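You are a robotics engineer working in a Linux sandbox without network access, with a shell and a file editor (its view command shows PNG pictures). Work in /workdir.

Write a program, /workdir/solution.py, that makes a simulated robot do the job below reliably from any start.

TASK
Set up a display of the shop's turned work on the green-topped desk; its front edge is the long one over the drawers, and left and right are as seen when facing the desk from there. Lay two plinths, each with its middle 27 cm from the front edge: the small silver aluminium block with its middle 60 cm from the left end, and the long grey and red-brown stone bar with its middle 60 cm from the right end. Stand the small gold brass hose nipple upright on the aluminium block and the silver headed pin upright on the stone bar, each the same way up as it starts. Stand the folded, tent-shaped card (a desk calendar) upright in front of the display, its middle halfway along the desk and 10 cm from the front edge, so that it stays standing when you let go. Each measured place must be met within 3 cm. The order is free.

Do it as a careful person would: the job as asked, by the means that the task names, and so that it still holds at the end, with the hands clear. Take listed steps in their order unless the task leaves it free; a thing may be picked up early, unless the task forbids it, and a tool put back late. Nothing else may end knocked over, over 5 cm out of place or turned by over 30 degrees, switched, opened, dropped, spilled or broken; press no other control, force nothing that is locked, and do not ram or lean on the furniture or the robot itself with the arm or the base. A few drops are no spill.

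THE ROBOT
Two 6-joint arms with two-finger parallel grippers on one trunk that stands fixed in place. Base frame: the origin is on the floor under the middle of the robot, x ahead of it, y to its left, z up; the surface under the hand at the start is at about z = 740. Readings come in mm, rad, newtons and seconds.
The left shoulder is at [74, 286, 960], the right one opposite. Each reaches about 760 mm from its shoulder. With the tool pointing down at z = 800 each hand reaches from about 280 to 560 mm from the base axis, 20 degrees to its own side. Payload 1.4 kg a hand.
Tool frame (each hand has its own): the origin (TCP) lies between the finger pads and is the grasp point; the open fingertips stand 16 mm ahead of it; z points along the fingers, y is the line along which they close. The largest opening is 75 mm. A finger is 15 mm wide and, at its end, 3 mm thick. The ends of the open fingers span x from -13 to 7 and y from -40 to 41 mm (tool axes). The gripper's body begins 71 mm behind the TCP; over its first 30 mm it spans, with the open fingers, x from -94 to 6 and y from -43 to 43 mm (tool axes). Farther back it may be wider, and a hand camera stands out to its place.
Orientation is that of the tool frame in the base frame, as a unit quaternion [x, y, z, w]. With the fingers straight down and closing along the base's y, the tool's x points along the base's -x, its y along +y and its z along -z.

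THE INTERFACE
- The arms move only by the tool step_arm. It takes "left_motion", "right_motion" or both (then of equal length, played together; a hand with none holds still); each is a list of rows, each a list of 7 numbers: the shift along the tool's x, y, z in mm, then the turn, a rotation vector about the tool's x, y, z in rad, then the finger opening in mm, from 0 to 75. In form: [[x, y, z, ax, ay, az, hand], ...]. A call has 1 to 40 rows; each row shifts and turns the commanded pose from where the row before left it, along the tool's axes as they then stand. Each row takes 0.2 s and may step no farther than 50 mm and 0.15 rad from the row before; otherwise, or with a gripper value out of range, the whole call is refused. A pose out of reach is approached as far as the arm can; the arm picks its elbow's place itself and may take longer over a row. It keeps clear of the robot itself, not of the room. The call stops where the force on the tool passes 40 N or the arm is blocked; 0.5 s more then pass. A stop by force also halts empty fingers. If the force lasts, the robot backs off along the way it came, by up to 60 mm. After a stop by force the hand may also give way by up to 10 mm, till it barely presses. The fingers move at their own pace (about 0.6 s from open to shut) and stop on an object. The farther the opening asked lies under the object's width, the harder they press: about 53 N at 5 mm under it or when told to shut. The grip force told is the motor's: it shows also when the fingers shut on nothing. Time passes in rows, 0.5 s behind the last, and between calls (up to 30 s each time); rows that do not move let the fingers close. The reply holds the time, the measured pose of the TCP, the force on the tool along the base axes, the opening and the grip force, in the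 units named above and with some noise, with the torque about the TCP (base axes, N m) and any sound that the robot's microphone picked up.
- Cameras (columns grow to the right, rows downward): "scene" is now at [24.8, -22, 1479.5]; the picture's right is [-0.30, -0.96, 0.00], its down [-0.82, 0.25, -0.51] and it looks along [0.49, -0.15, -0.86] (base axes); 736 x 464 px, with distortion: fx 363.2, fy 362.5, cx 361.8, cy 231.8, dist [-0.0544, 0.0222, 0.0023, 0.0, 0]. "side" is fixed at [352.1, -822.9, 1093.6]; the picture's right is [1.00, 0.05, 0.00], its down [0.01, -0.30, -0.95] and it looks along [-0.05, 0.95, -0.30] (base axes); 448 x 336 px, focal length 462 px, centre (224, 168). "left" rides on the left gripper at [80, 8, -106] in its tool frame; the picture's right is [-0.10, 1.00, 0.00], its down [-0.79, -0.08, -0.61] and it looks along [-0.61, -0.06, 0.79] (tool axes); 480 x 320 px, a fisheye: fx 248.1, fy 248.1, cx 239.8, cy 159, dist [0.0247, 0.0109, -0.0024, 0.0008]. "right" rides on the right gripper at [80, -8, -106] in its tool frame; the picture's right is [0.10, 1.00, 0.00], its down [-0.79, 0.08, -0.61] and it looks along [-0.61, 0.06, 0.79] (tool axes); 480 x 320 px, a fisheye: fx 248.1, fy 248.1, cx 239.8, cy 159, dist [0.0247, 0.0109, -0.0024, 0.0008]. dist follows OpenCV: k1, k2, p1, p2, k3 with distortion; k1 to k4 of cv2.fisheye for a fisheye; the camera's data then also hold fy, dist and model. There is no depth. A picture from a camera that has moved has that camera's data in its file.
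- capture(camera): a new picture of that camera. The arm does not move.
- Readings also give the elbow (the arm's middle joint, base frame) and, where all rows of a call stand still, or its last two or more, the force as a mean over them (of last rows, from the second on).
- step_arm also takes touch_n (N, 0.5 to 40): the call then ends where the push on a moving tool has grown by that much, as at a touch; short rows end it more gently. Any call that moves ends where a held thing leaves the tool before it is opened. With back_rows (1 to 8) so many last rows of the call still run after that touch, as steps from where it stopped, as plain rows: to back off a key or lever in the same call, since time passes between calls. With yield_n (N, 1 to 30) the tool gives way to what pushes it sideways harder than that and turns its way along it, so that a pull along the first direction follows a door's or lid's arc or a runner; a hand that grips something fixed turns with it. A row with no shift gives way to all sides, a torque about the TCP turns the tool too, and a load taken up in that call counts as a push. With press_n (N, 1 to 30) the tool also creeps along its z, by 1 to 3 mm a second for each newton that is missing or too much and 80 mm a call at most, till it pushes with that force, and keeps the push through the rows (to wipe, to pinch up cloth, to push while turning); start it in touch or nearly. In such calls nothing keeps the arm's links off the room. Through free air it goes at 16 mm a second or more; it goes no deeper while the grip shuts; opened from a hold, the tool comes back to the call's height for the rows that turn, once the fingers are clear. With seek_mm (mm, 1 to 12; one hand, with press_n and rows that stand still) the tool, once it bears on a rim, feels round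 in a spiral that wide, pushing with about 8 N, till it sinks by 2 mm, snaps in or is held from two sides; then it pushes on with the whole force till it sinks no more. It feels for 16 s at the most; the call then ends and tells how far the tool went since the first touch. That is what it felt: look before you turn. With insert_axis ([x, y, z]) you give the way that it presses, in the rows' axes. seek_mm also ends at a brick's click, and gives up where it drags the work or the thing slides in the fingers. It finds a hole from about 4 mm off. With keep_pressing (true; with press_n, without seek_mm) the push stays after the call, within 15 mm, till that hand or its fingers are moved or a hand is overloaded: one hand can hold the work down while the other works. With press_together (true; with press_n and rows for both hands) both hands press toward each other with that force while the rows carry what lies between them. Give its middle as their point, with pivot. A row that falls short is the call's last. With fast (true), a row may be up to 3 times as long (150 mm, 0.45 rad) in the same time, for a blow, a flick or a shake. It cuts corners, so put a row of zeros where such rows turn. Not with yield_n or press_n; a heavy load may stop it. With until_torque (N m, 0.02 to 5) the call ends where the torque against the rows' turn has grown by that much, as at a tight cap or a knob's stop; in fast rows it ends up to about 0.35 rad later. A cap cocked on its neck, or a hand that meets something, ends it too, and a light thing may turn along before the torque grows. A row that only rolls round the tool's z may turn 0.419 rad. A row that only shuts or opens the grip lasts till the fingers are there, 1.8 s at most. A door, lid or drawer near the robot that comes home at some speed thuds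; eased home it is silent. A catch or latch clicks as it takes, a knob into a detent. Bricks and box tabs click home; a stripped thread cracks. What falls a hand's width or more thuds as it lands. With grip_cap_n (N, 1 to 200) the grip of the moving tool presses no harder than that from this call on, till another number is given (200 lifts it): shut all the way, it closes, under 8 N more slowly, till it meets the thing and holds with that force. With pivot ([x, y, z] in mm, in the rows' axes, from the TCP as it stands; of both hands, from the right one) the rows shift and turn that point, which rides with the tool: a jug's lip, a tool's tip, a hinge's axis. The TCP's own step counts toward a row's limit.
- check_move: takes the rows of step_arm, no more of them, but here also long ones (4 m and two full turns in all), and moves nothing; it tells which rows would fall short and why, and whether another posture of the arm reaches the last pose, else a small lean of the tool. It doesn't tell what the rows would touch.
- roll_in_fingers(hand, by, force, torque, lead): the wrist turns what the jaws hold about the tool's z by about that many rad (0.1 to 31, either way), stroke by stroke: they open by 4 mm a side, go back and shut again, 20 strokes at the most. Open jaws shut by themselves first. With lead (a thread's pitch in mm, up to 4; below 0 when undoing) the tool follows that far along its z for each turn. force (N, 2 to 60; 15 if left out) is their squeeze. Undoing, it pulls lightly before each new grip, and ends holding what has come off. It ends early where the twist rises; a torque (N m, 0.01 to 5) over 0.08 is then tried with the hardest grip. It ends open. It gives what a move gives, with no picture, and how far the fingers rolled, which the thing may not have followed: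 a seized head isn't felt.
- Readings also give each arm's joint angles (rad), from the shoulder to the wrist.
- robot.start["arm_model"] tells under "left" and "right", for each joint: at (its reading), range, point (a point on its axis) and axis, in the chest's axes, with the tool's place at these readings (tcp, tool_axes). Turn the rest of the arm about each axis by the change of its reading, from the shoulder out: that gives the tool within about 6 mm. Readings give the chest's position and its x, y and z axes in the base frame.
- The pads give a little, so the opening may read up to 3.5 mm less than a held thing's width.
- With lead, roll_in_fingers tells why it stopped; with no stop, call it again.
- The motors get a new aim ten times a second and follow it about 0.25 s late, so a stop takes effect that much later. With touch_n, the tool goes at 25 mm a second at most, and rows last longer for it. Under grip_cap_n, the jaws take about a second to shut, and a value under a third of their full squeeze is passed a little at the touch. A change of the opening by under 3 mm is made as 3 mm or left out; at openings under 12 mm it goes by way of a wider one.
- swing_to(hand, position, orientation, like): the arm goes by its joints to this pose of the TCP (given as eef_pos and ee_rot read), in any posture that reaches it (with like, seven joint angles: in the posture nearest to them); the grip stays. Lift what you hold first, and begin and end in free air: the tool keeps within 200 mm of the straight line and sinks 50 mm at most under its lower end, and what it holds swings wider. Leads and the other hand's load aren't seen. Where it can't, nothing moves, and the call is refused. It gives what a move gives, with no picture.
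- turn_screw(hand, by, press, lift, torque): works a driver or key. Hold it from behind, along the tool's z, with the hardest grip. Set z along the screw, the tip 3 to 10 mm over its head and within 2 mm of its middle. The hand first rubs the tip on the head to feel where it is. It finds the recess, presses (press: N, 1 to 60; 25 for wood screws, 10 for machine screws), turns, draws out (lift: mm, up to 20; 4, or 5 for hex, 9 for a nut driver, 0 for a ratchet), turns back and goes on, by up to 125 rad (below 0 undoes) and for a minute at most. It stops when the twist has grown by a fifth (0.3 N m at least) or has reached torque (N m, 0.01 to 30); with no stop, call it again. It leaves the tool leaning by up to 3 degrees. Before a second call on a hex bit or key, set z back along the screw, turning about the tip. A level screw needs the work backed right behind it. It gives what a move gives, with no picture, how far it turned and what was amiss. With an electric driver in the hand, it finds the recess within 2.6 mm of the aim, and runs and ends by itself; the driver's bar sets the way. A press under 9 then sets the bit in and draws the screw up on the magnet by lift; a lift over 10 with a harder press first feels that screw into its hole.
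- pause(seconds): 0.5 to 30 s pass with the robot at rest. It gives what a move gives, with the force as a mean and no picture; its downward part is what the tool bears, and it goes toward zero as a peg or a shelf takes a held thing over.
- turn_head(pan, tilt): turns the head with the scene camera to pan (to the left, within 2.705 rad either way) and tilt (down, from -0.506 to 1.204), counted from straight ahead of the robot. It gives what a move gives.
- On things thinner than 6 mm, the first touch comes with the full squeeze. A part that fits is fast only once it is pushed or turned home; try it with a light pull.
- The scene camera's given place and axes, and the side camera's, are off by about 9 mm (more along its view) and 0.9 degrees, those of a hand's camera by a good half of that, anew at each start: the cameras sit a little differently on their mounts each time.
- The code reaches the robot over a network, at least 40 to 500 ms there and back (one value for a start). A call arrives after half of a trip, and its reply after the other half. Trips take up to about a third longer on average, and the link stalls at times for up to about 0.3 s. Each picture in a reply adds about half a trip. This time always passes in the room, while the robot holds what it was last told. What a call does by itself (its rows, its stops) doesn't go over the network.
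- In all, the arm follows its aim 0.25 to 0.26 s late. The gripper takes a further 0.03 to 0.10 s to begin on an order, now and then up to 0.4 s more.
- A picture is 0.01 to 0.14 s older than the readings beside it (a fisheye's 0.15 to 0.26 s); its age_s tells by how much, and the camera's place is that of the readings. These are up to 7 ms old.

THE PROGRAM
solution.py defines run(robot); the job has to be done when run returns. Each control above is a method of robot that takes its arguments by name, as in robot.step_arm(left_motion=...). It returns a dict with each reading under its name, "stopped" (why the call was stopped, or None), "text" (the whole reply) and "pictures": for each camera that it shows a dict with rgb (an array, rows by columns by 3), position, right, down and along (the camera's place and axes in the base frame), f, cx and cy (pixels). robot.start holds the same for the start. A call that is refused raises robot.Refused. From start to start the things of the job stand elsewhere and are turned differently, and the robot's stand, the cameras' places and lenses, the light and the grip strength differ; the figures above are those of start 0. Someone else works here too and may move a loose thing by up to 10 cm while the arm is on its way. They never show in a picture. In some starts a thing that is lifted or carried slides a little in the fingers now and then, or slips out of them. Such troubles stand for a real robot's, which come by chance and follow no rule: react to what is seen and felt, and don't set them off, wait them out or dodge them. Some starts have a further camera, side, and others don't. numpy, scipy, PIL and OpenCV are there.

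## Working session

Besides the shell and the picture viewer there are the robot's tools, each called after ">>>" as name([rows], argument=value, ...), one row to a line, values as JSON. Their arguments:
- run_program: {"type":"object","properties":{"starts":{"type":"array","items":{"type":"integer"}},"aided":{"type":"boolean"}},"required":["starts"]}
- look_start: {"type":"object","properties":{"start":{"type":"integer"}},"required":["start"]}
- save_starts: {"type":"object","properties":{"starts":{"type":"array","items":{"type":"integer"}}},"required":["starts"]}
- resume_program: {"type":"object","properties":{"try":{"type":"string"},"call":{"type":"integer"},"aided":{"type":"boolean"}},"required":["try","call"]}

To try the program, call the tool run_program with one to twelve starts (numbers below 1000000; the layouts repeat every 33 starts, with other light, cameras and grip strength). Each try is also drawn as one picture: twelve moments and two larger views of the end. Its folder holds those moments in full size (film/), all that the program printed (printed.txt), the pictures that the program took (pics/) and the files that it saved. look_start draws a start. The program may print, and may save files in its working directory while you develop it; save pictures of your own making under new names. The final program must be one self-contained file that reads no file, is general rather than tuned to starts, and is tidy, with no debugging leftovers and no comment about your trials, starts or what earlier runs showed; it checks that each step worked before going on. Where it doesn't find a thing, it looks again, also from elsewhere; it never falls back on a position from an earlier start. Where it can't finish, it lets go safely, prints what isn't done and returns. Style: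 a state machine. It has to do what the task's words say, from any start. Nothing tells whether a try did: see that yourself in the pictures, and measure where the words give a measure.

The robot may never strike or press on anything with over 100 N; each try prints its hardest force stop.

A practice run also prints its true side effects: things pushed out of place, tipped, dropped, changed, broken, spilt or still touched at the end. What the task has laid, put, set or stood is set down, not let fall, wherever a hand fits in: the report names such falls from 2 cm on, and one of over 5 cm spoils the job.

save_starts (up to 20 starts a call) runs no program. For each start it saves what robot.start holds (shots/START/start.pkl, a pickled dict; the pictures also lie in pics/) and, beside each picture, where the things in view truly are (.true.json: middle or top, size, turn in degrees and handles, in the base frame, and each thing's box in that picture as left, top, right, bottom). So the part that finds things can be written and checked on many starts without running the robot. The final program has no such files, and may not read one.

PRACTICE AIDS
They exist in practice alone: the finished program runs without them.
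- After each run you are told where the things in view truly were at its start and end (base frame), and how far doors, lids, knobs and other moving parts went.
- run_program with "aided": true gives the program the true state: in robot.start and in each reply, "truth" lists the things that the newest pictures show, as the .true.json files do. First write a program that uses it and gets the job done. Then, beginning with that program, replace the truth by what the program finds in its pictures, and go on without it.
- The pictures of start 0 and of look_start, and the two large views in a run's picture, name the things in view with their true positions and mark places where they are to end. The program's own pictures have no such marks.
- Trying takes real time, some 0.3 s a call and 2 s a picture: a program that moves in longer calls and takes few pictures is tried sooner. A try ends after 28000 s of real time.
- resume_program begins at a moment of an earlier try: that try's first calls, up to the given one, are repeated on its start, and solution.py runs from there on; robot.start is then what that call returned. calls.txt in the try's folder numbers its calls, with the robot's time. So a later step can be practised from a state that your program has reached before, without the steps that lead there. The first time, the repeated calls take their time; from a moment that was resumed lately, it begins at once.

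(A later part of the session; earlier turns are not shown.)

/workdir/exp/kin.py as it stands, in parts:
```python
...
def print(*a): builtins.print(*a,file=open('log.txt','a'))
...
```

>>> run_program(starts=[128,161,2001,3107,4550,7777,12345,24680,54321,100003,314159,777001])

```text
start 128: the program ran to its end; ended at 295 s after 178 calls; force stops 0; side effects: none; picture: runs/018_start128/film.png
truly, at the start (base frame, mm): aluminium block middle [306.0, 54.0, 750.0], turned 137.0 degrees; order desk top top [580.0, 50.0, 740.0], turned -90.0 degrees; oil stone middle [291.0, -180.0, 754.0], turned 90.0 degrees; hose nipple middle [463.0, 124.0, 755.0], turned 179.0 degrees; headed pin middle [351.0, -214.0, 760.0], turned 129.0 degrees; desk calendar middle [286.0, 166.0, 805.0], turned 90.0 degrees; mug middle [364.0, -450.0, 787.0], turned -50.0 degrees; order desk second drawer middle [431.0, -175.0, 623.0], slid to 0.0 (shut 0.0, open 335.0)
truly, at the end (base frame, mm): aluminium block middle [533.0, 157.0, 750.0], turned 44.0 degrees; order desk top top [580.0, 50.0, 740.0], turned -90.0 degrees; oil stone middle [518.0, -53.0, 754.0], turned 90.0 degrees; hose nipple middle [531.0, 157.0, 775.0], turned -161.0 degrees; headed pin middle [518.0, -52.0, 788.0], turned 130.0 degrees; desk calendar middle [353.0, 47.0, 805.0], turned 90.0 degrees; mug middle [364.0, -450.0, 787.0], turned -50.0 degrees; hole punch lever middle [400.0, 548.0, 798.0], turned to -0.0 degrees (shut 0.0, open 16.0); hole punch middle [410.0, 550.0, 759.0], turned -78.0 degrees
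truly, parts that move: order desk second drawer slides from 0 (shut) to 335 (open) mm: 0 at the start, 0 to 0 on the way, 0 at the end; hole punch lever turns from 0 (shut) to 16 (open) degrees: -0 at the start, -0 to -0 on the way, -0 at the end; order desk first drawer slides from 0 (shut) to 335 (open) mm: 0 at the start, 0 to 0 on the way, 0 at the end; desk phone zero key slides from 0 (shut) to 2 (open) mm: -0 at the start, -0 to -0 on the way, -0 at the end; desk phone nine key slides from 0 (shut) to 2 (open) mm: -0 at the start, -0 to -0 on the way, -0 at the end
The display is set up.

start 161: the program ran to its end; ended at 316 s after 176 calls; force stops 0; side effects: none; picture: runs/018_start161/film.png
truly, at the start (base frame, mm): aluminium block middle [306.0, 54.0, 750.0], turned 137.0 degrees; order desk top top [580.0, 50.0, 740.0], turned -90.0 degrees; oil stone middle [291.0, -180.0, 754.0], turned 90.0 degrees; hose nipple middle [463.0, 124.0, 755.0], turned 179.0 degrees; headed pin middle [351.0, -214.0, 760.0], turned 129.0 degrees; desk calendar middle [286.0, 166.0, 805.0], turned 90.0 degrees; order desk first drawer middle [431.0, 275.0, 623.0], slid to 0.0 (shut 0.0, open 335.0); mug middle [364.0, -450.0, 787.0], turned -50.0 degrees; order desk second drawer middle [431.0, -175.0, 623.0], slid to 0.0 (shut 0.0, open 335.0); ring binder middle [730.0, 314.0, 899.0], turned -90.0 degrees; hole punch lever middle [400.0, 548.0, 798.0], turned to -0.0 degrees (shut 0.0, open 16.0); hole punch middle [410.0, 550.0, 759.0], turned -78.0 degrees; ring binder middle [730.0, 394.0, 899.0], turned -90.0 degrees
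truly, at the end (base frame, mm): aluminium block middle [525.0, 157.0, 750.0], turned 135.0 degrees; order desk top top [580.0, 50.0, 740.0], turned -90.0 degrees; oil stone middle [523.0, -49.0, 754.0], turned 90.0 degrees; hose nipple middle [522.0, 161.0, 775.0], turned 172.0 degrees; headed pin middle [522.0, -49.0, 788.0], turned 134.0 degrees; desk calendar middle [355.0, 49.0, 805.0], turned 90.0 degrees; mug middle [364.0, -450.0, 787.0], turned -50.0 degrees; hole punch lever middle [400.0, 548.0, 798.0], turned to -0.0 degrees (shut 0.0, open 16.0); hole punch middle [410.0, 550.0, 759.0], turned -78.0 degrees
truly, parts that move: order desk first drawer slides from 0 (shut) to 335 (open) mm: 0 at the start, 0 to 0 on the way, 0 at the end; order desk second drawer slides from 0 (shut) to 335 (open) mm: 0 at the start, 0 to 0 on the way, 0 at the end; hole punch lever turns from 0 (shut) to 16 (open) degrees: -0 at the start, -0 to -0 on the way, -0 at the end; desk phone zero key slides from 0 (shut) to 2 (open) mm: -0 at the start, -0 to -0 on the way, -0 at the end; desk phone nine key slides from 0 (shut) to 2 (open) mm: -0 at the start, -0 to -0 on the way, -0 at the end
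The display is set up.

start 2001: the program ran to its end; ended at 328 s after 172 calls; force stops 0; side effects: none; picture: runs/018_start2001/film.png
truly, at the start (base frame, mm): aluminium block middle [301.0, 134.0, 750.0], turned 137.0 degrees; order desk top top [530.0, 50.0, 740.0], turned -90.0 degrees; oil stone middle [326.0, -107.0, 754.0], turned 90.0 degrees; hose nipple middle [390.0, 89.0, 755.0], turned -33.0 degrees; headed pin middle [440.0, -276.0, 760.0], turned 89.0 degrees; desk calendar middle [425.0, 304.0, 805.0], turned 90.0 degrees; order desk second drawer middle [381.0, -175.0, 623.0], slid to 0.0 (shut 0.0, open 335.0); ring binder middle [680.0, 314.0, 899.0], turned -90.0 degrees; order desk first drawer middle [381.0, 275.0, 623.0], slid to 0.0 (shut 0.0, open 335.0); ring binder middle [680.0, 394.0, 899.0], turned -90.0 degrees; pencil middle [703.0, -94.0, 829.0], turned -29.0 degrees; pen middle [706.0, -125.0, 815.0], turned 29.0 degrees; hole punch lever middle [350.0, 548.0, 798.0], turned to -0.0 degrees (shut 0.0, open 16.0); pen middle [729.0, -138.0, 815.0], turned 91.0 degrees; mug middle [360.0, -527.0, 787.0], turned -50.0 degrees; handset middle [677.0, -366.0, 806.0], turned -103.0 degrees
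truly, at the end (base frame, mm): aluminium block middle [473.0, 148.0, 750.0], turned 90.0 degrees; order desk top top [530.0, 50.0, 740.0], turned -90.0 degrees; oil stone middle [471.0, -51.0, 754.0], turned 89.0 degrees; hose nipple middle [472.0, 148.0, 775.0], turned -37.0 degrees; headed pin middle [470.0, -52.0, 788.0], turned 89.0 degrees; desk calendar middle [301.0, 50.0, 805.0], turned 90.0 degrees; mug middle [360.0, -527.0, 787.0], turned -50.0 degrees; hole punch lever middle [350.0, 548.0, 798.0], turned to -0.0 degrees (shut 0.0, open 16.0); hole punch middle [360.0, 550.0, 759.0], turned -78.0 degrees
truly, parts that move: order desk second drawer slides from 0 (shut) to 335 (open) mm: 0 at the start, 0 to 0 on the way, 0 at the end; order desk first drawer slides from 0 (shut) to 335 (open) mm: 0 at the start, 0 to 0 on the way, 0 at the end; hole punch lever turns from 0 (shut) to 16 (open) degrees: -0 at the start, -0 to -0 on the way, -0 at the end; desk phone zero key slides from 0 (shut) to 2 (open) mm: -0 at the start, -0 to -0 on the way, -0 at the end; desk phone nine key slides from 0 (shut) to 2 (open) mm: -0 at the start, -0 to -0 on the way, -0 at the end
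The display is set up.

start 3107: the program ran to its end; ended at 388 s after 225 calls; force stops 0; side effects: none; picture: runs/018_start3107/film.png
truly, at the start (base frame, mm): aluminium block middle [366.0, 148.0, 750.0], turned 3.0 degrees; order desk top top [580.0, 50.0, 740.0], turned -90.0 degrees; oil stone middle [344.0, -87.0, 754.0], turned 90.0 degrees; hose nipple middle [402.0, -5.0, 755.0], turned 135.0 degrees; headed pin middle [463.0, -302.0, 760.0], turned -110.0 degrees; desk calendar middle [449.0, 387.0, 805.0], turned 90.0 degrees; order desk first drawer middle [431.0, 275.0, 623.0], slid to 0.0 (shut 0.0, open 335.0); order desk second drawer middle [431.0, -175.0, 623.0], slid to 0.0 (shut 0.0, open 335.0); mug middle [410.0, -482.0, 787.0], turned -50.0 degrees
truly, at the end (base frame, mm): aluminium block middle [522.0, 150.0, 750.0], turned -90.0 degrees; order desk top top [580.0, 50.0, 740.0], turned -90.0 degrees; oil stone middle [520.0, -52.0, 754.0], turned 90.0 degrees; hose nipple middle [526.0, 147.0, 775.0], turned 132.0 degrees; headed pin middle [519.0, -50.0, 788.0], turned -115.0 degrees; desk calendar middle [352.0, 52.0, 805.0], turned 90.0 degrees; hole punch lever middle [400.0, 548.0, 798.0], turned to -0.0 degrees (shut 0.0, open 16.0); mug middle [410.0, -482.0, 787.0], turned -50.0 degrees; hole punch middle [410.0, 550.0, 759.0], turned -78.0 degrees
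truly, parts that move: order desk first drawer slides from 0 (shut) to 335 (open) mm: 0 at the start, 0 to 0 on the way, 0 at the end; order desk second drawer slides from 0 (shut) to 335 (open) mm: 0 at the start, 0 to 0 on the way, 0 at the end; hole punch lever turns from 0 (shut) to 16 (open) degrees: -0 at the start, -0 to -0 on the way, -0 at the end; desk phone zero key slides from 0 (shut) to 2 (open) mm: -0 at the start, -0 to -0 on the way, -0 at the end; desk phone nine key slides from 0 (shut) to 2 (open) mm: -0 at the start, -0 to -0 on the way, -0 at the end
CARRY: the left arm stopped: stopped in row 8 (left hand): the held thing left the tool; the commanded pose is now the measured one
CARRY: the left arm stopped: stopped in row 8 (left hand): the held thing left the tool; the commanded pose is now the measured one
The display is set up.

start 4550: the program ran to its end; ended at 386 s after 193 calls; force stops 0; side effects: none; picture: runs/018_start4550/film.png
truly, at the start (base frame, mm): aluminium block middle [306.0, 54.0, 750.0], turned 137.0 degrees; order desk top top [580.0, 50.0, 740.0], turned -90.0 degrees; oil stone middle [291.0, -180.0, 754.0], turned 90.0 degrees; hose nipple middle [463.0, 124.0, 755.0], turned 179.0 degrees; headed pin middle [351.0, -214.0, 760.0], turned 129.0 degrees; desk calendar middle [286.0, 166.0, 805.0], turned 90.0 degrees; order desk first drawer middle [431.0, 275.0, 623.0], slid to 0.0 (shut 0.0, open 335.0); order desk second drawer middle [431.0, -175.0, 623.0], slid to 0.0 (shut 0.0, open 335.0); mug middle [364.0, -450.0, 787.0], turned -50.0 degrees; ring binder middle [730.0, 314.0, 899.0], turned -90.0 degrees; hole punch lever middle [400.0, 548.0, 798.0], turned to -0.0 degrees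 (shut 0.0, open 16.0); ring binder middle [730.0, 394.0, 899.0], turned -90.0 degrees; hole punch middle [410.0, 550.0, 759.0], turned -78.0 degrees
truly, at the end (base frame, mm): aluminium block middle [530.0, 154.0, 750.0], turned 45.0 degrees; order desk top top [580.0, 50.0, 740.0], turned -90.0 degrees; oil stone middle [523.0, -48.0, 754.0], turned 90.0 degrees; hose nipple middle [530.0, 156.0, 775.0], turned -161.0 degrees; headed pin middle [522.0, -46.0, 788.0], turned 130.0 degrees; desk calendar middle [353.0, 48.0, 805.0], turned 89.0 degrees; mug middle [364.0, -450.0, 787.0], turned -50.0 degrees; hole punch lever middle [400.0, 548.0, 798.0], turned to -0.0 degrees (shut 0.0, open 16.0); hole punch middle [410.0, 550.0, 759.0], turned -78.0 degrees
truly, parts that move: order desk first drawer slides from 0 (shut) to 335 (open) mm: 0 at the start, 0 to 0 on the way, 0 at the end; order desk second drawer slides from 0 (shut) to 335 (open) mm: 0 at the start, 0 to 0 on the way, 0 at the end; hole punch lever turns from 0 (shut) to 16 (open) degrees: -0 at the start, -0 to -0 on the way, -0 at the end; desk phone zero key slides from 0 (shut) to 2 (open) mm: -0 at the start, -0 to -0 on the way, -0 at the end; desk phone nine key slides from 0 (shut) to 2 (open) mm: -0 at the start, -0 to -0 on the way, -0 at the end
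The display is set up.

start 7777: the program ran to its end; ended at 318 s after 192 calls; force stops 0; side effects: none; picture: runs/018_start7777/film.png
truly, at the start (base frame, mm): aluminium block middle [318.0, -83.0, 750.0], turned 138.0 degrees; order desk top top [580.0, 0.0, 740.0], turned -90.0 degrees; oil stone middle [310.0, -318.0, 754.0], turned 90.0 degrees; hose nipple middle [395.0, -132.0, 755.0], turned 88.0 degrees; headed pin middle [556.0, -416.0, 760.0], turned 142.0 degrees; desk calendar middle [459.0, 246.0, 805.0], turned 90.0 degrees; order desk second drawer middle [431.0, -225.0, 623.0], slid to 0.0 (shut 0.0, open 335.0); order desk first drawer middle [431.0, 225.0, 623.0], slid to 0.0 (shut 0.0, open 335.0); mug middle [410.0, -614.0, 787.0], turned -50.0 degrees
truly, at the end (base frame, mm): aluminium block middle [526.0, 99.0, 750.0], turned 91.0 degrees; order desk top top [580.0, 0.0, 740.0], turned -90.0 degrees; oil stone middle [524.0, -102.0, 754.0], turned 90.0 degrees; hose nipple middle [527.0, 100.0, 775.0], turned 98.0 degrees; headed pin middle [521.0, -101.0, 788.0], turned 172.0 degrees; desk calendar middle [350.0, 1.0, 805.0], turned 90.0 degrees; hole punch lever middle [400.0, 498.0, 798.0], turned to -0.0 degrees (shut 0.0, open 16.0); mug middle [410.0, -614.0, 787.0], turned -50.0 degrees; hole punch middle [410.0, 500.0, 759.0], turned -78.0 degrees
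truly, parts that move: order desk second drawer slides from 0 (shut) to 335 (open) mm: 0 at the start, 0 to 0 on the way, 0 at the end; order desk first drawer slides from 0 (shut) to 335 (open) mm: 0 at the start, 0 to 0 on the way, 0 at the end; hole punch lever turns from 0 (shut) to 16 (open) degrees: -0 at the start, -0 to -0 on the way, -0 at the end; desk phone zero key slides from 0 (shut) to 2 (open) mm: -0 at the start, -0 to -0 on the way, -0 at the end; desk phone nine key slides from 0 (shut) to 2 (open) mm: -0 at the start, -0 to -0 on the way, -0 at the end
APPROACH: the aluminium block is not where it was
The display is set up.

start 12345: the program ran to its end; ended at 323 s after 174 calls; force stops 0; side effects: none; picture: runs/018_start12345/film.png
truly, at the start (base frame, mm): aluminium block middle [319.0, -114.0, 750.0], turned 7.0 degrees; order desk top top [580.0, -50.0, 740.0], turned -90.0 degrees; oil stone middle [341.0, -367.0, 754.0], turned 90.0 degrees; hose nipple middle [357.0, -168.0, 755.0], turned -24.0 degrees; headed pin middle [509.0, -460.0, 760.0], turned 60.0 degrees; desk calendar middle [350.0, 63.0, 805.0], turned 90.0 degrees; mug middle [410.0, -641.0, 787.0], turned -50.0 degrees; order desk second drawer middle [431.0, -275.0, 623.0], slid to 0.0 (shut 0.0, open 335.0); order desk first drawer middle [431.0, 175.0, 623.0], slid to 0.0 (shut 0.0, open 335.0); desk phone zero key middle [671.0, -556.0, 778.0], slid to -0.0 (shut 0.0, open 2.0); handset middle [727.0, -466.0, 806.0], turned -103.0 degrees; desk phone nine key middle [686.0, -579.0, 784.0], slid to -0.0 (shut 0.0, open 2.0)
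truly, at the end (base frame, mm): aluminium block middle [525.0, 46.0, 750.0], turned 46.0 degrees; order desk top top [580.0, -50.0, 740.0], turned -90.0 degrees; oil stone middle [522.0, -149.0, 754.0], turned 89.0 degrees; hose nipple middle [525.0, 47.0, 775.0], turned -17.0 degrees; headed pin middle [518.0, -149.0, 788.0], turned 75.0 degrees; desk calendar middle [355.0, -49.0, 805.0], turned 90.0 degrees; hole punch lever middle [400.0, 448.0, 798.0], turned to -0.0 degrees (shut 0.0, open 16.0); mug middle [410.0, -641.0, 787.0], turned -50.0 degrees; hole punch middle [410.0, 450.0, 759.0], turned -78.0 degrees
truly, parts that move: order desk second drawer slides from 0 (shut) to 335 (open) mm: 0 at the start, 0 to 0 on the way, 0 at the end; order desk first drawer slides from 0 (shut) to 335 (open) mm: 0 at the start, 0 to 0 on the way, 0 at the end; desk phone zero key slides from 0 (shut) to 2 (open) mm: -0 at the start, -0 to -0 on the way, -0 at the end; desk phone nine key slides from 0 (shut) to 2 (open) mm: -0 at the start, -0 to -0 on the way, -0 at the end; hole punch lever turns from 0 (shut) to 16 (open) degrees: -0 at the start, -0 to -0 on the way, -0 at the end
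The display is set up.

start 24680: the program ran to its end; ended at 323 s after 177 calls; force stops 0; side effects: none; picture: runs/018_start24680/film.png
truly, at the start (base frame, mm): aluminium block middle [306.0, 54.0, 750.0], turned 137.0 degrees; order desk top top [580.0, 50.0, 740.0], turned -90.0 degrees; oil stone middle [291.0, -180.0, 754.0], turned 90.0 degrees; hose nipple middle [463.0, 124.0, 755.0], turned 179.0 degrees; headed pin middle [351.0, -214.0, 760.0], turned 129.0 degrees; desk calendar middle [286.0, 166.0, 805.0], turned 90.0 degrees; mug middle [364.0, -450.0, 787.0], turned -50.0 degrees; order desk second drawer middle [431.0, -175.0, 623.0], slid to 0.0 (shut 0.0, open 335.0); order desk first drawer middle [431.0, 275.0, 623.0], slid to 0.0 (shut 0.0, open 335.0)
truly, at the end (base frame, mm): aluminium block middle [528.0, 153.0, 750.0], turned 45.0 degrees; order desk top top [580.0, 50.0, 740.0], turned -90.0 degrees; oil stone middle [520.0, -51.0, 754.0], turned 90.0 degrees; hose nipple middle [528.0, 153.0, 775.0], turned -161.0 degrees; headed pin middle [518.0, -51.0, 788.0], turned 130.0 degrees; desk calendar middle [353.0, 49.0, 805.0], turned 90.0 degrees; mug middle [364.0, -450.0, 787.0], turned -50.0 degrees; hole punch lever middle [400.0, 548.0, 798.0], turned to -0.0 degrees (shut 0.0, open 16.0); hole punch middle [410.0, 550.0, 759.0], turned -78.0 degrees
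truly, parts that move: order desk second drawer slides from 0 (shut) to 335 (open) mm: 0 at the start, 0 to 0 on the way, 0 at the end; order desk first drawer slides from 0 (shut) to 335 (open) mm: 0 at the start, 0 to 0 on the way, 0 at the end; hole punch lever turns from 0 (shut) to 16 (open) degrees: -0 at the start, -0 to -0 on the way, -0 at the end; desk phone zero key slides from 0 (shut) to 2 (open) mm: -0 at the start, -0 to -0 on the way, -0 at the end; desk phone nine key slides from 0 (shut) to 2 (open) mm: -0 at the start, -0 to -0 on the way, -0 at the end
The display is set up.

start 54321: the program ran to its end; ended at 295 s after 176 calls; force stops 0; side effects: none; picture: runs/018_start54321/film.png
truly, at the start (base frame, mm): aluminium block middle [319.0, -114.0, 750.0], turned 7.0 degrees; order desk top top [580.0, -50.0, 740.0], turned -90.0 degrees; oil stone middle [341.0, -367.0, 754.0], turned 90.0 degrees; hose nipple middle [357.0, -168.0, 755.0], turned -24.0 degrees; headed pin middle [509.0, -460.0, 760.0], turned 60.0 degrees; desk calendar middle [350.0, 63.0, 805.0], turned 90.0 degrees; mug middle [410.0, -641.0, 787.0], turned -50.0 degrees; order desk second drawer middle [431.0, -275.0, 623.0], slid to 0.0 (shut 0.0, open 335.0); desk phone zero key middle [671.0, -556.0, 778.0], slid to -0.0 (shut 0.0, open 2.0); order desk first drawer middle [431.0, 175.0, 623.0], slid to 0.0 (shut 0.0, open 335.0); handset middle [727.0, -466.0, 806.0], turned -103.0 degrees; desk phone nine key middle [686.0, -579.0, 784.0], slid to -0.0 (shut 0.0, open 2.0); desk phone middle [720.0, -530.0, 783.0], turned -102.0 degrees
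truly, at the end (base frame, mm): aluminium block middle [521.0, 52.0, 750.0], turned 45.0 degrees; order desk top top [580.0, -50.0, 740.0], turned -90.0 degrees; oil stone middle [523.0, -153.0, 754.0], turned 89.0 degrees; hose nipple middle [519.0, 50.0, 775.0], turned -18.0 degrees; headed pin middle [520.0, -154.0, 788.0], turned 76.0 degrees; desk calendar middle [354.0, -50.0, 805.0], turned 90.0 degrees; hole punch lever middle [400.0, 448.0, 798.0], turned to -0.0 degrees (shut 0.0, open 16.0); mug middle [410.0, -641.0, 787.0], turned -50.0 degrees; hole punch middle [410.0, 450.0, 759.0], turned -78.0 degrees
truly, parts that move: order desk second drawer slides from 0 (shut) to 335 (open) mm: 0 at the start, 0 to 0 on the way, 0 at the end; desk phone zero key slides from 0 (shut) to 2 (open) mm: -0 at the start, -0 to -0 on the way, -0 at the end; order desk first drawer slides from 0 (shut) to 335 (open) mm: 0 at the start, 0 to 0 on the way, 0 at the end; desk phone nine key slides from 0 (shut) to 2 (open) mm: -0 at the start, -0 to -0 on the way, -0 at the end; hole punch lever turns from 0 (shut) to 16 (open) degrees: -0 at the start, -0 to -0 on the way, -0 at the end
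The display is set up.

start 100003: the program ran to its end; ended at 321 s after 177 calls; force stops 0; side effects: none; picture: runs/018_start100003/film.png
truly, at the start (base frame, mm): aluminium block middle [349.0, 95.0, 750.0], turned -34.0 degrees; order desk top top [580.0, 50.0, 740.0], turned -90.0 degrees; oil stone middle [332.0, -94.0, 754.0], turned 90.0 degrees; hose nipple middle [511.0, 73.0, 755.0], turned 161.0 degrees; headed pin middle [605.0, -266.0, 760.0], turned 113.0 degrees; desk calendar middle [340.0, 266.0, 805.0], turned 90.0 degrees; order desk second drawer middle [431.0, -175.0, 623.0], slid to 0.0 (shut 0.0, open 335.0); order desk first drawer middle [431.0, 275.0, 623.0], slid to 0.0 (shut 0.0, open 335.0); mug middle [410.0, -516.0, 787.0], turned -50.0 degrees; ring binder middle [730.0, 314.0, 899.0], turned -90.0 degrees; hole punch lever middle [400.0, 548.0, 798.0], turned to -0.0 degrees (shut 0.0, open 16.0); pencil middle [753.0, -94.0, 829.0], turned -29.0 degrees; pen middle [756.0, -125.0, 815.0], turned 29.0 degrees; hole punch middle [410.0, 550.0, 759.0], turned -78.0 degrees; handset middle [727.0, -366.0, 806.0], turned -103.0 degrees; ring binder middle [730.0, 394.0, 899.0], turned -90.0 degrees
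truly, at the end (base frame, mm): aluminium block middle [525.0, 149.0, 750.0], turned -90.0 degrees; order desk top top [580.0, 50.0, 740.0], turned -90.0 degrees; oil stone middle [525.0, -48.0, 754.0], turned 90.0 degrees; hose nipple middle [523.0, 150.0, 775.0], turned 168.0 degrees; headed pin middle [524.0, -48.0, 788.0], turned 144.0 degrees; desk calendar middle [354.0, 47.0, 805.0], turned 90.0 degrees; mug middle [410.0, -516.0, 787.0], turned -50.0 degrees; hole punch lever middle [400.0, 548.0, 798.0], turned to -0.0 degrees (shut 0.0, open 16.0); hole punch middle [410.0, 550.0, 759.0], turned -78.0 degrees
truly, parts that move: order desk second drawer slides from 0 (shut) to 335 (open) mm: 0 at the start, 0 to 0 on the way, 0 at the end; order desk first drawer slides from 0 (shut) to 335 (open) mm: 0 at the start, 0 to 0 on the way, 0 at the end; hole punch lever turns from 0 (shut) to 16 (open) degrees: -0 at the start, -0 to -0 on the way, -0 at the end; desk phone zero key slides from 0 (shut) to 2 (open) mm: -0 at the start, -0 to -0 on the way, -0 at the end; desk phone nine key slides from 0 (shut) to 2 (open) mm: -0 at the start, -0 to -0 on the way, -0 at the end
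The display is set up.

start 314159: the program ran to its end; ended at 346 s after 188 calls; force stops 0; side effects: none; picture: runs/018_start314159/film.png
truly, at the start (base frame, mm): aluminium block middle [390.0, -55.0, 750.0], turned -108.0 degrees; order desk top top [630.0, -50.0, 740.0], turned -90.0 degrees; oil stone middle [403.0, -173.0, 754.0], turned 90.0 degrees; hose nipple middle [461.0, -77.0, 755.0], turned -6.0 degrees; headed pin middle [386.0, -357.0, 760.0], turned 65.0 degrees; desk calendar middle [351.0, 166.0, 805.0], turned 90.0 degrees; order desk second drawer middle [481.0, -275.0, 623.0], slid to 0.0 (shut 0.0, open 335.0); mug middle [460.0, -636.0, 787.0], turned -50.0 degrees; order desk first drawer middle [481.0, 175.0, 623.0], slid to 0.0 (shut 0.0, open 335.0)
truly, at the end (base frame, mm): aluminium block middle [574.0, 48.0, 750.0], turned -59.0 degrees; order desk top top [630.0, -50.0, 740.0], turned -90.0 degrees; oil stone middle [573.0, -150.0, 754.0], turned 90.0 degrees; hose nipple middle [572.0, 49.0, 775.0], turned -12.0 degrees; headed pin middle [569.0, -146.0, 788.0], turned 50.0 degrees; desk calendar middle [403.0, -47.0, 805.0], turned 91.0 degrees; hole punch lever middle [450.0, 448.0, 798.0], turned to -0.0 degrees (shut 0.0, open 16.0); mug middle [460.0, -636.0, 787.0], turned -50.0 degrees
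truly, parts that move: order desk second drawer slides from 0 (shut) to 335 (open) mm: 0 at the start, 0 to 0 on the way, 0 at the end; order desk first drawer slides from 0 (shut) to 335 (open) mm: 0 at the start, 0 to 0 on the way, 0 at the end; hole punch lever turns from 0 (shut) to 16 (open) degrees: -0 at the start, -0 to -0 on the way, -0 at the end; desk phone zero key slides from 0 (shut) to 2 (open) mm: -0 at the start, -0 to -0 on the way, -0 at the end; desk phone nine key slides from 0 (shut) to 2 (open) mm: -0 at the start, -0 to -0 on the way, -0 at the end
The display is set up.

start 777001: the program ran to its end; ended at 302 s after 185 calls; force stops 0; side effects: none; picture: runs/018_start777001/film.png
truly, at the start (base frame, mm): aluminium block middle [409.0, 41.0, 750.0], turned 135.0 degrees; order desk top top [580.0, -50.0, 740.0], turned -90.0 degrees; oil stone middle [380.0, -144.0, 754.0], turned 90.0 degrees; hose nipple middle [427.0, -34.0, 755.0], turned -62.0 degrees; headed pin middle [678.0, -362.0, 760.0], turned -53.0 degrees; desk calendar middle [457.0, 229.0, 805.0], turned 90.0 degrees; hole punch lever middle [400.0, 448.0, 798.0], turned to -0.0 degrees (shut 0.0, open 16.0); hole punch middle [410.0, 450.0, 759.0], turned -78.0 degrees; order desk second drawer middle [431.0, -275.0, 623.0], slid to 0.0 (shut 0.0, open 335.0); mug middle [493.0, -550.0, 787.0], turned -50.0 degrees; pencil middle [753.0, -194.0, 829.0], turned -29.0 degrees; pen middle [756.0, -225.0, 815.0], turned 29.0 degrees; ring binder middle [730.0, 453.0, 899.0], turned -90.0 degrees; ring binder middle [730.0, 373.0, 899.0], turned -90.0 degrees
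truly, at the end (base frame, mm): aluminium block middle [524.0, 52.0, 750.0], turned 150.0 degrees; order desk top top [580.0, -50.0, 740.0], turned -90.0 degrees; oil stone middle [523.0, -148.0, 754.0], turned 90.0 degrees; hose nipple middle [519.0, 50.0, 775.0], turned -63.0 degrees; headed pin middle [527.0, -146.0, 788.0], turned 5.0 degrees; desk calendar middle [354.0, -51.0, 805.0], turned 90.0 degrees; hole punch lever middle [400.0, 448.0, 798.0], turned to -0.0 degrees (shut 0.0, open 16.0); hole punch middle [410.0, 450.0, 759.0], turned -78.0 degrees
truly, parts that move: hole punch lever turns from 0 (shut) to 16 (open) degrees: -0 at the start, -0 to -0 on the way, -0 at the end; order desk second drawer slides from 0 (shut) to 335 (open) mm: 0 at the start, 0 to 0 on the way, 0 at the end; order desk first drawer slides from 0 (shut) to 335 (open) mm: 0 at the start, 0 to 0 on the way, 0 at the end; desk phone zero key slides from 0 (shut) to 2 (open) mm: -0 at the start, -0 to -0 on the way, -0 at the end
APPROACH: the aluminium block is not where it was
The display is set up.
```

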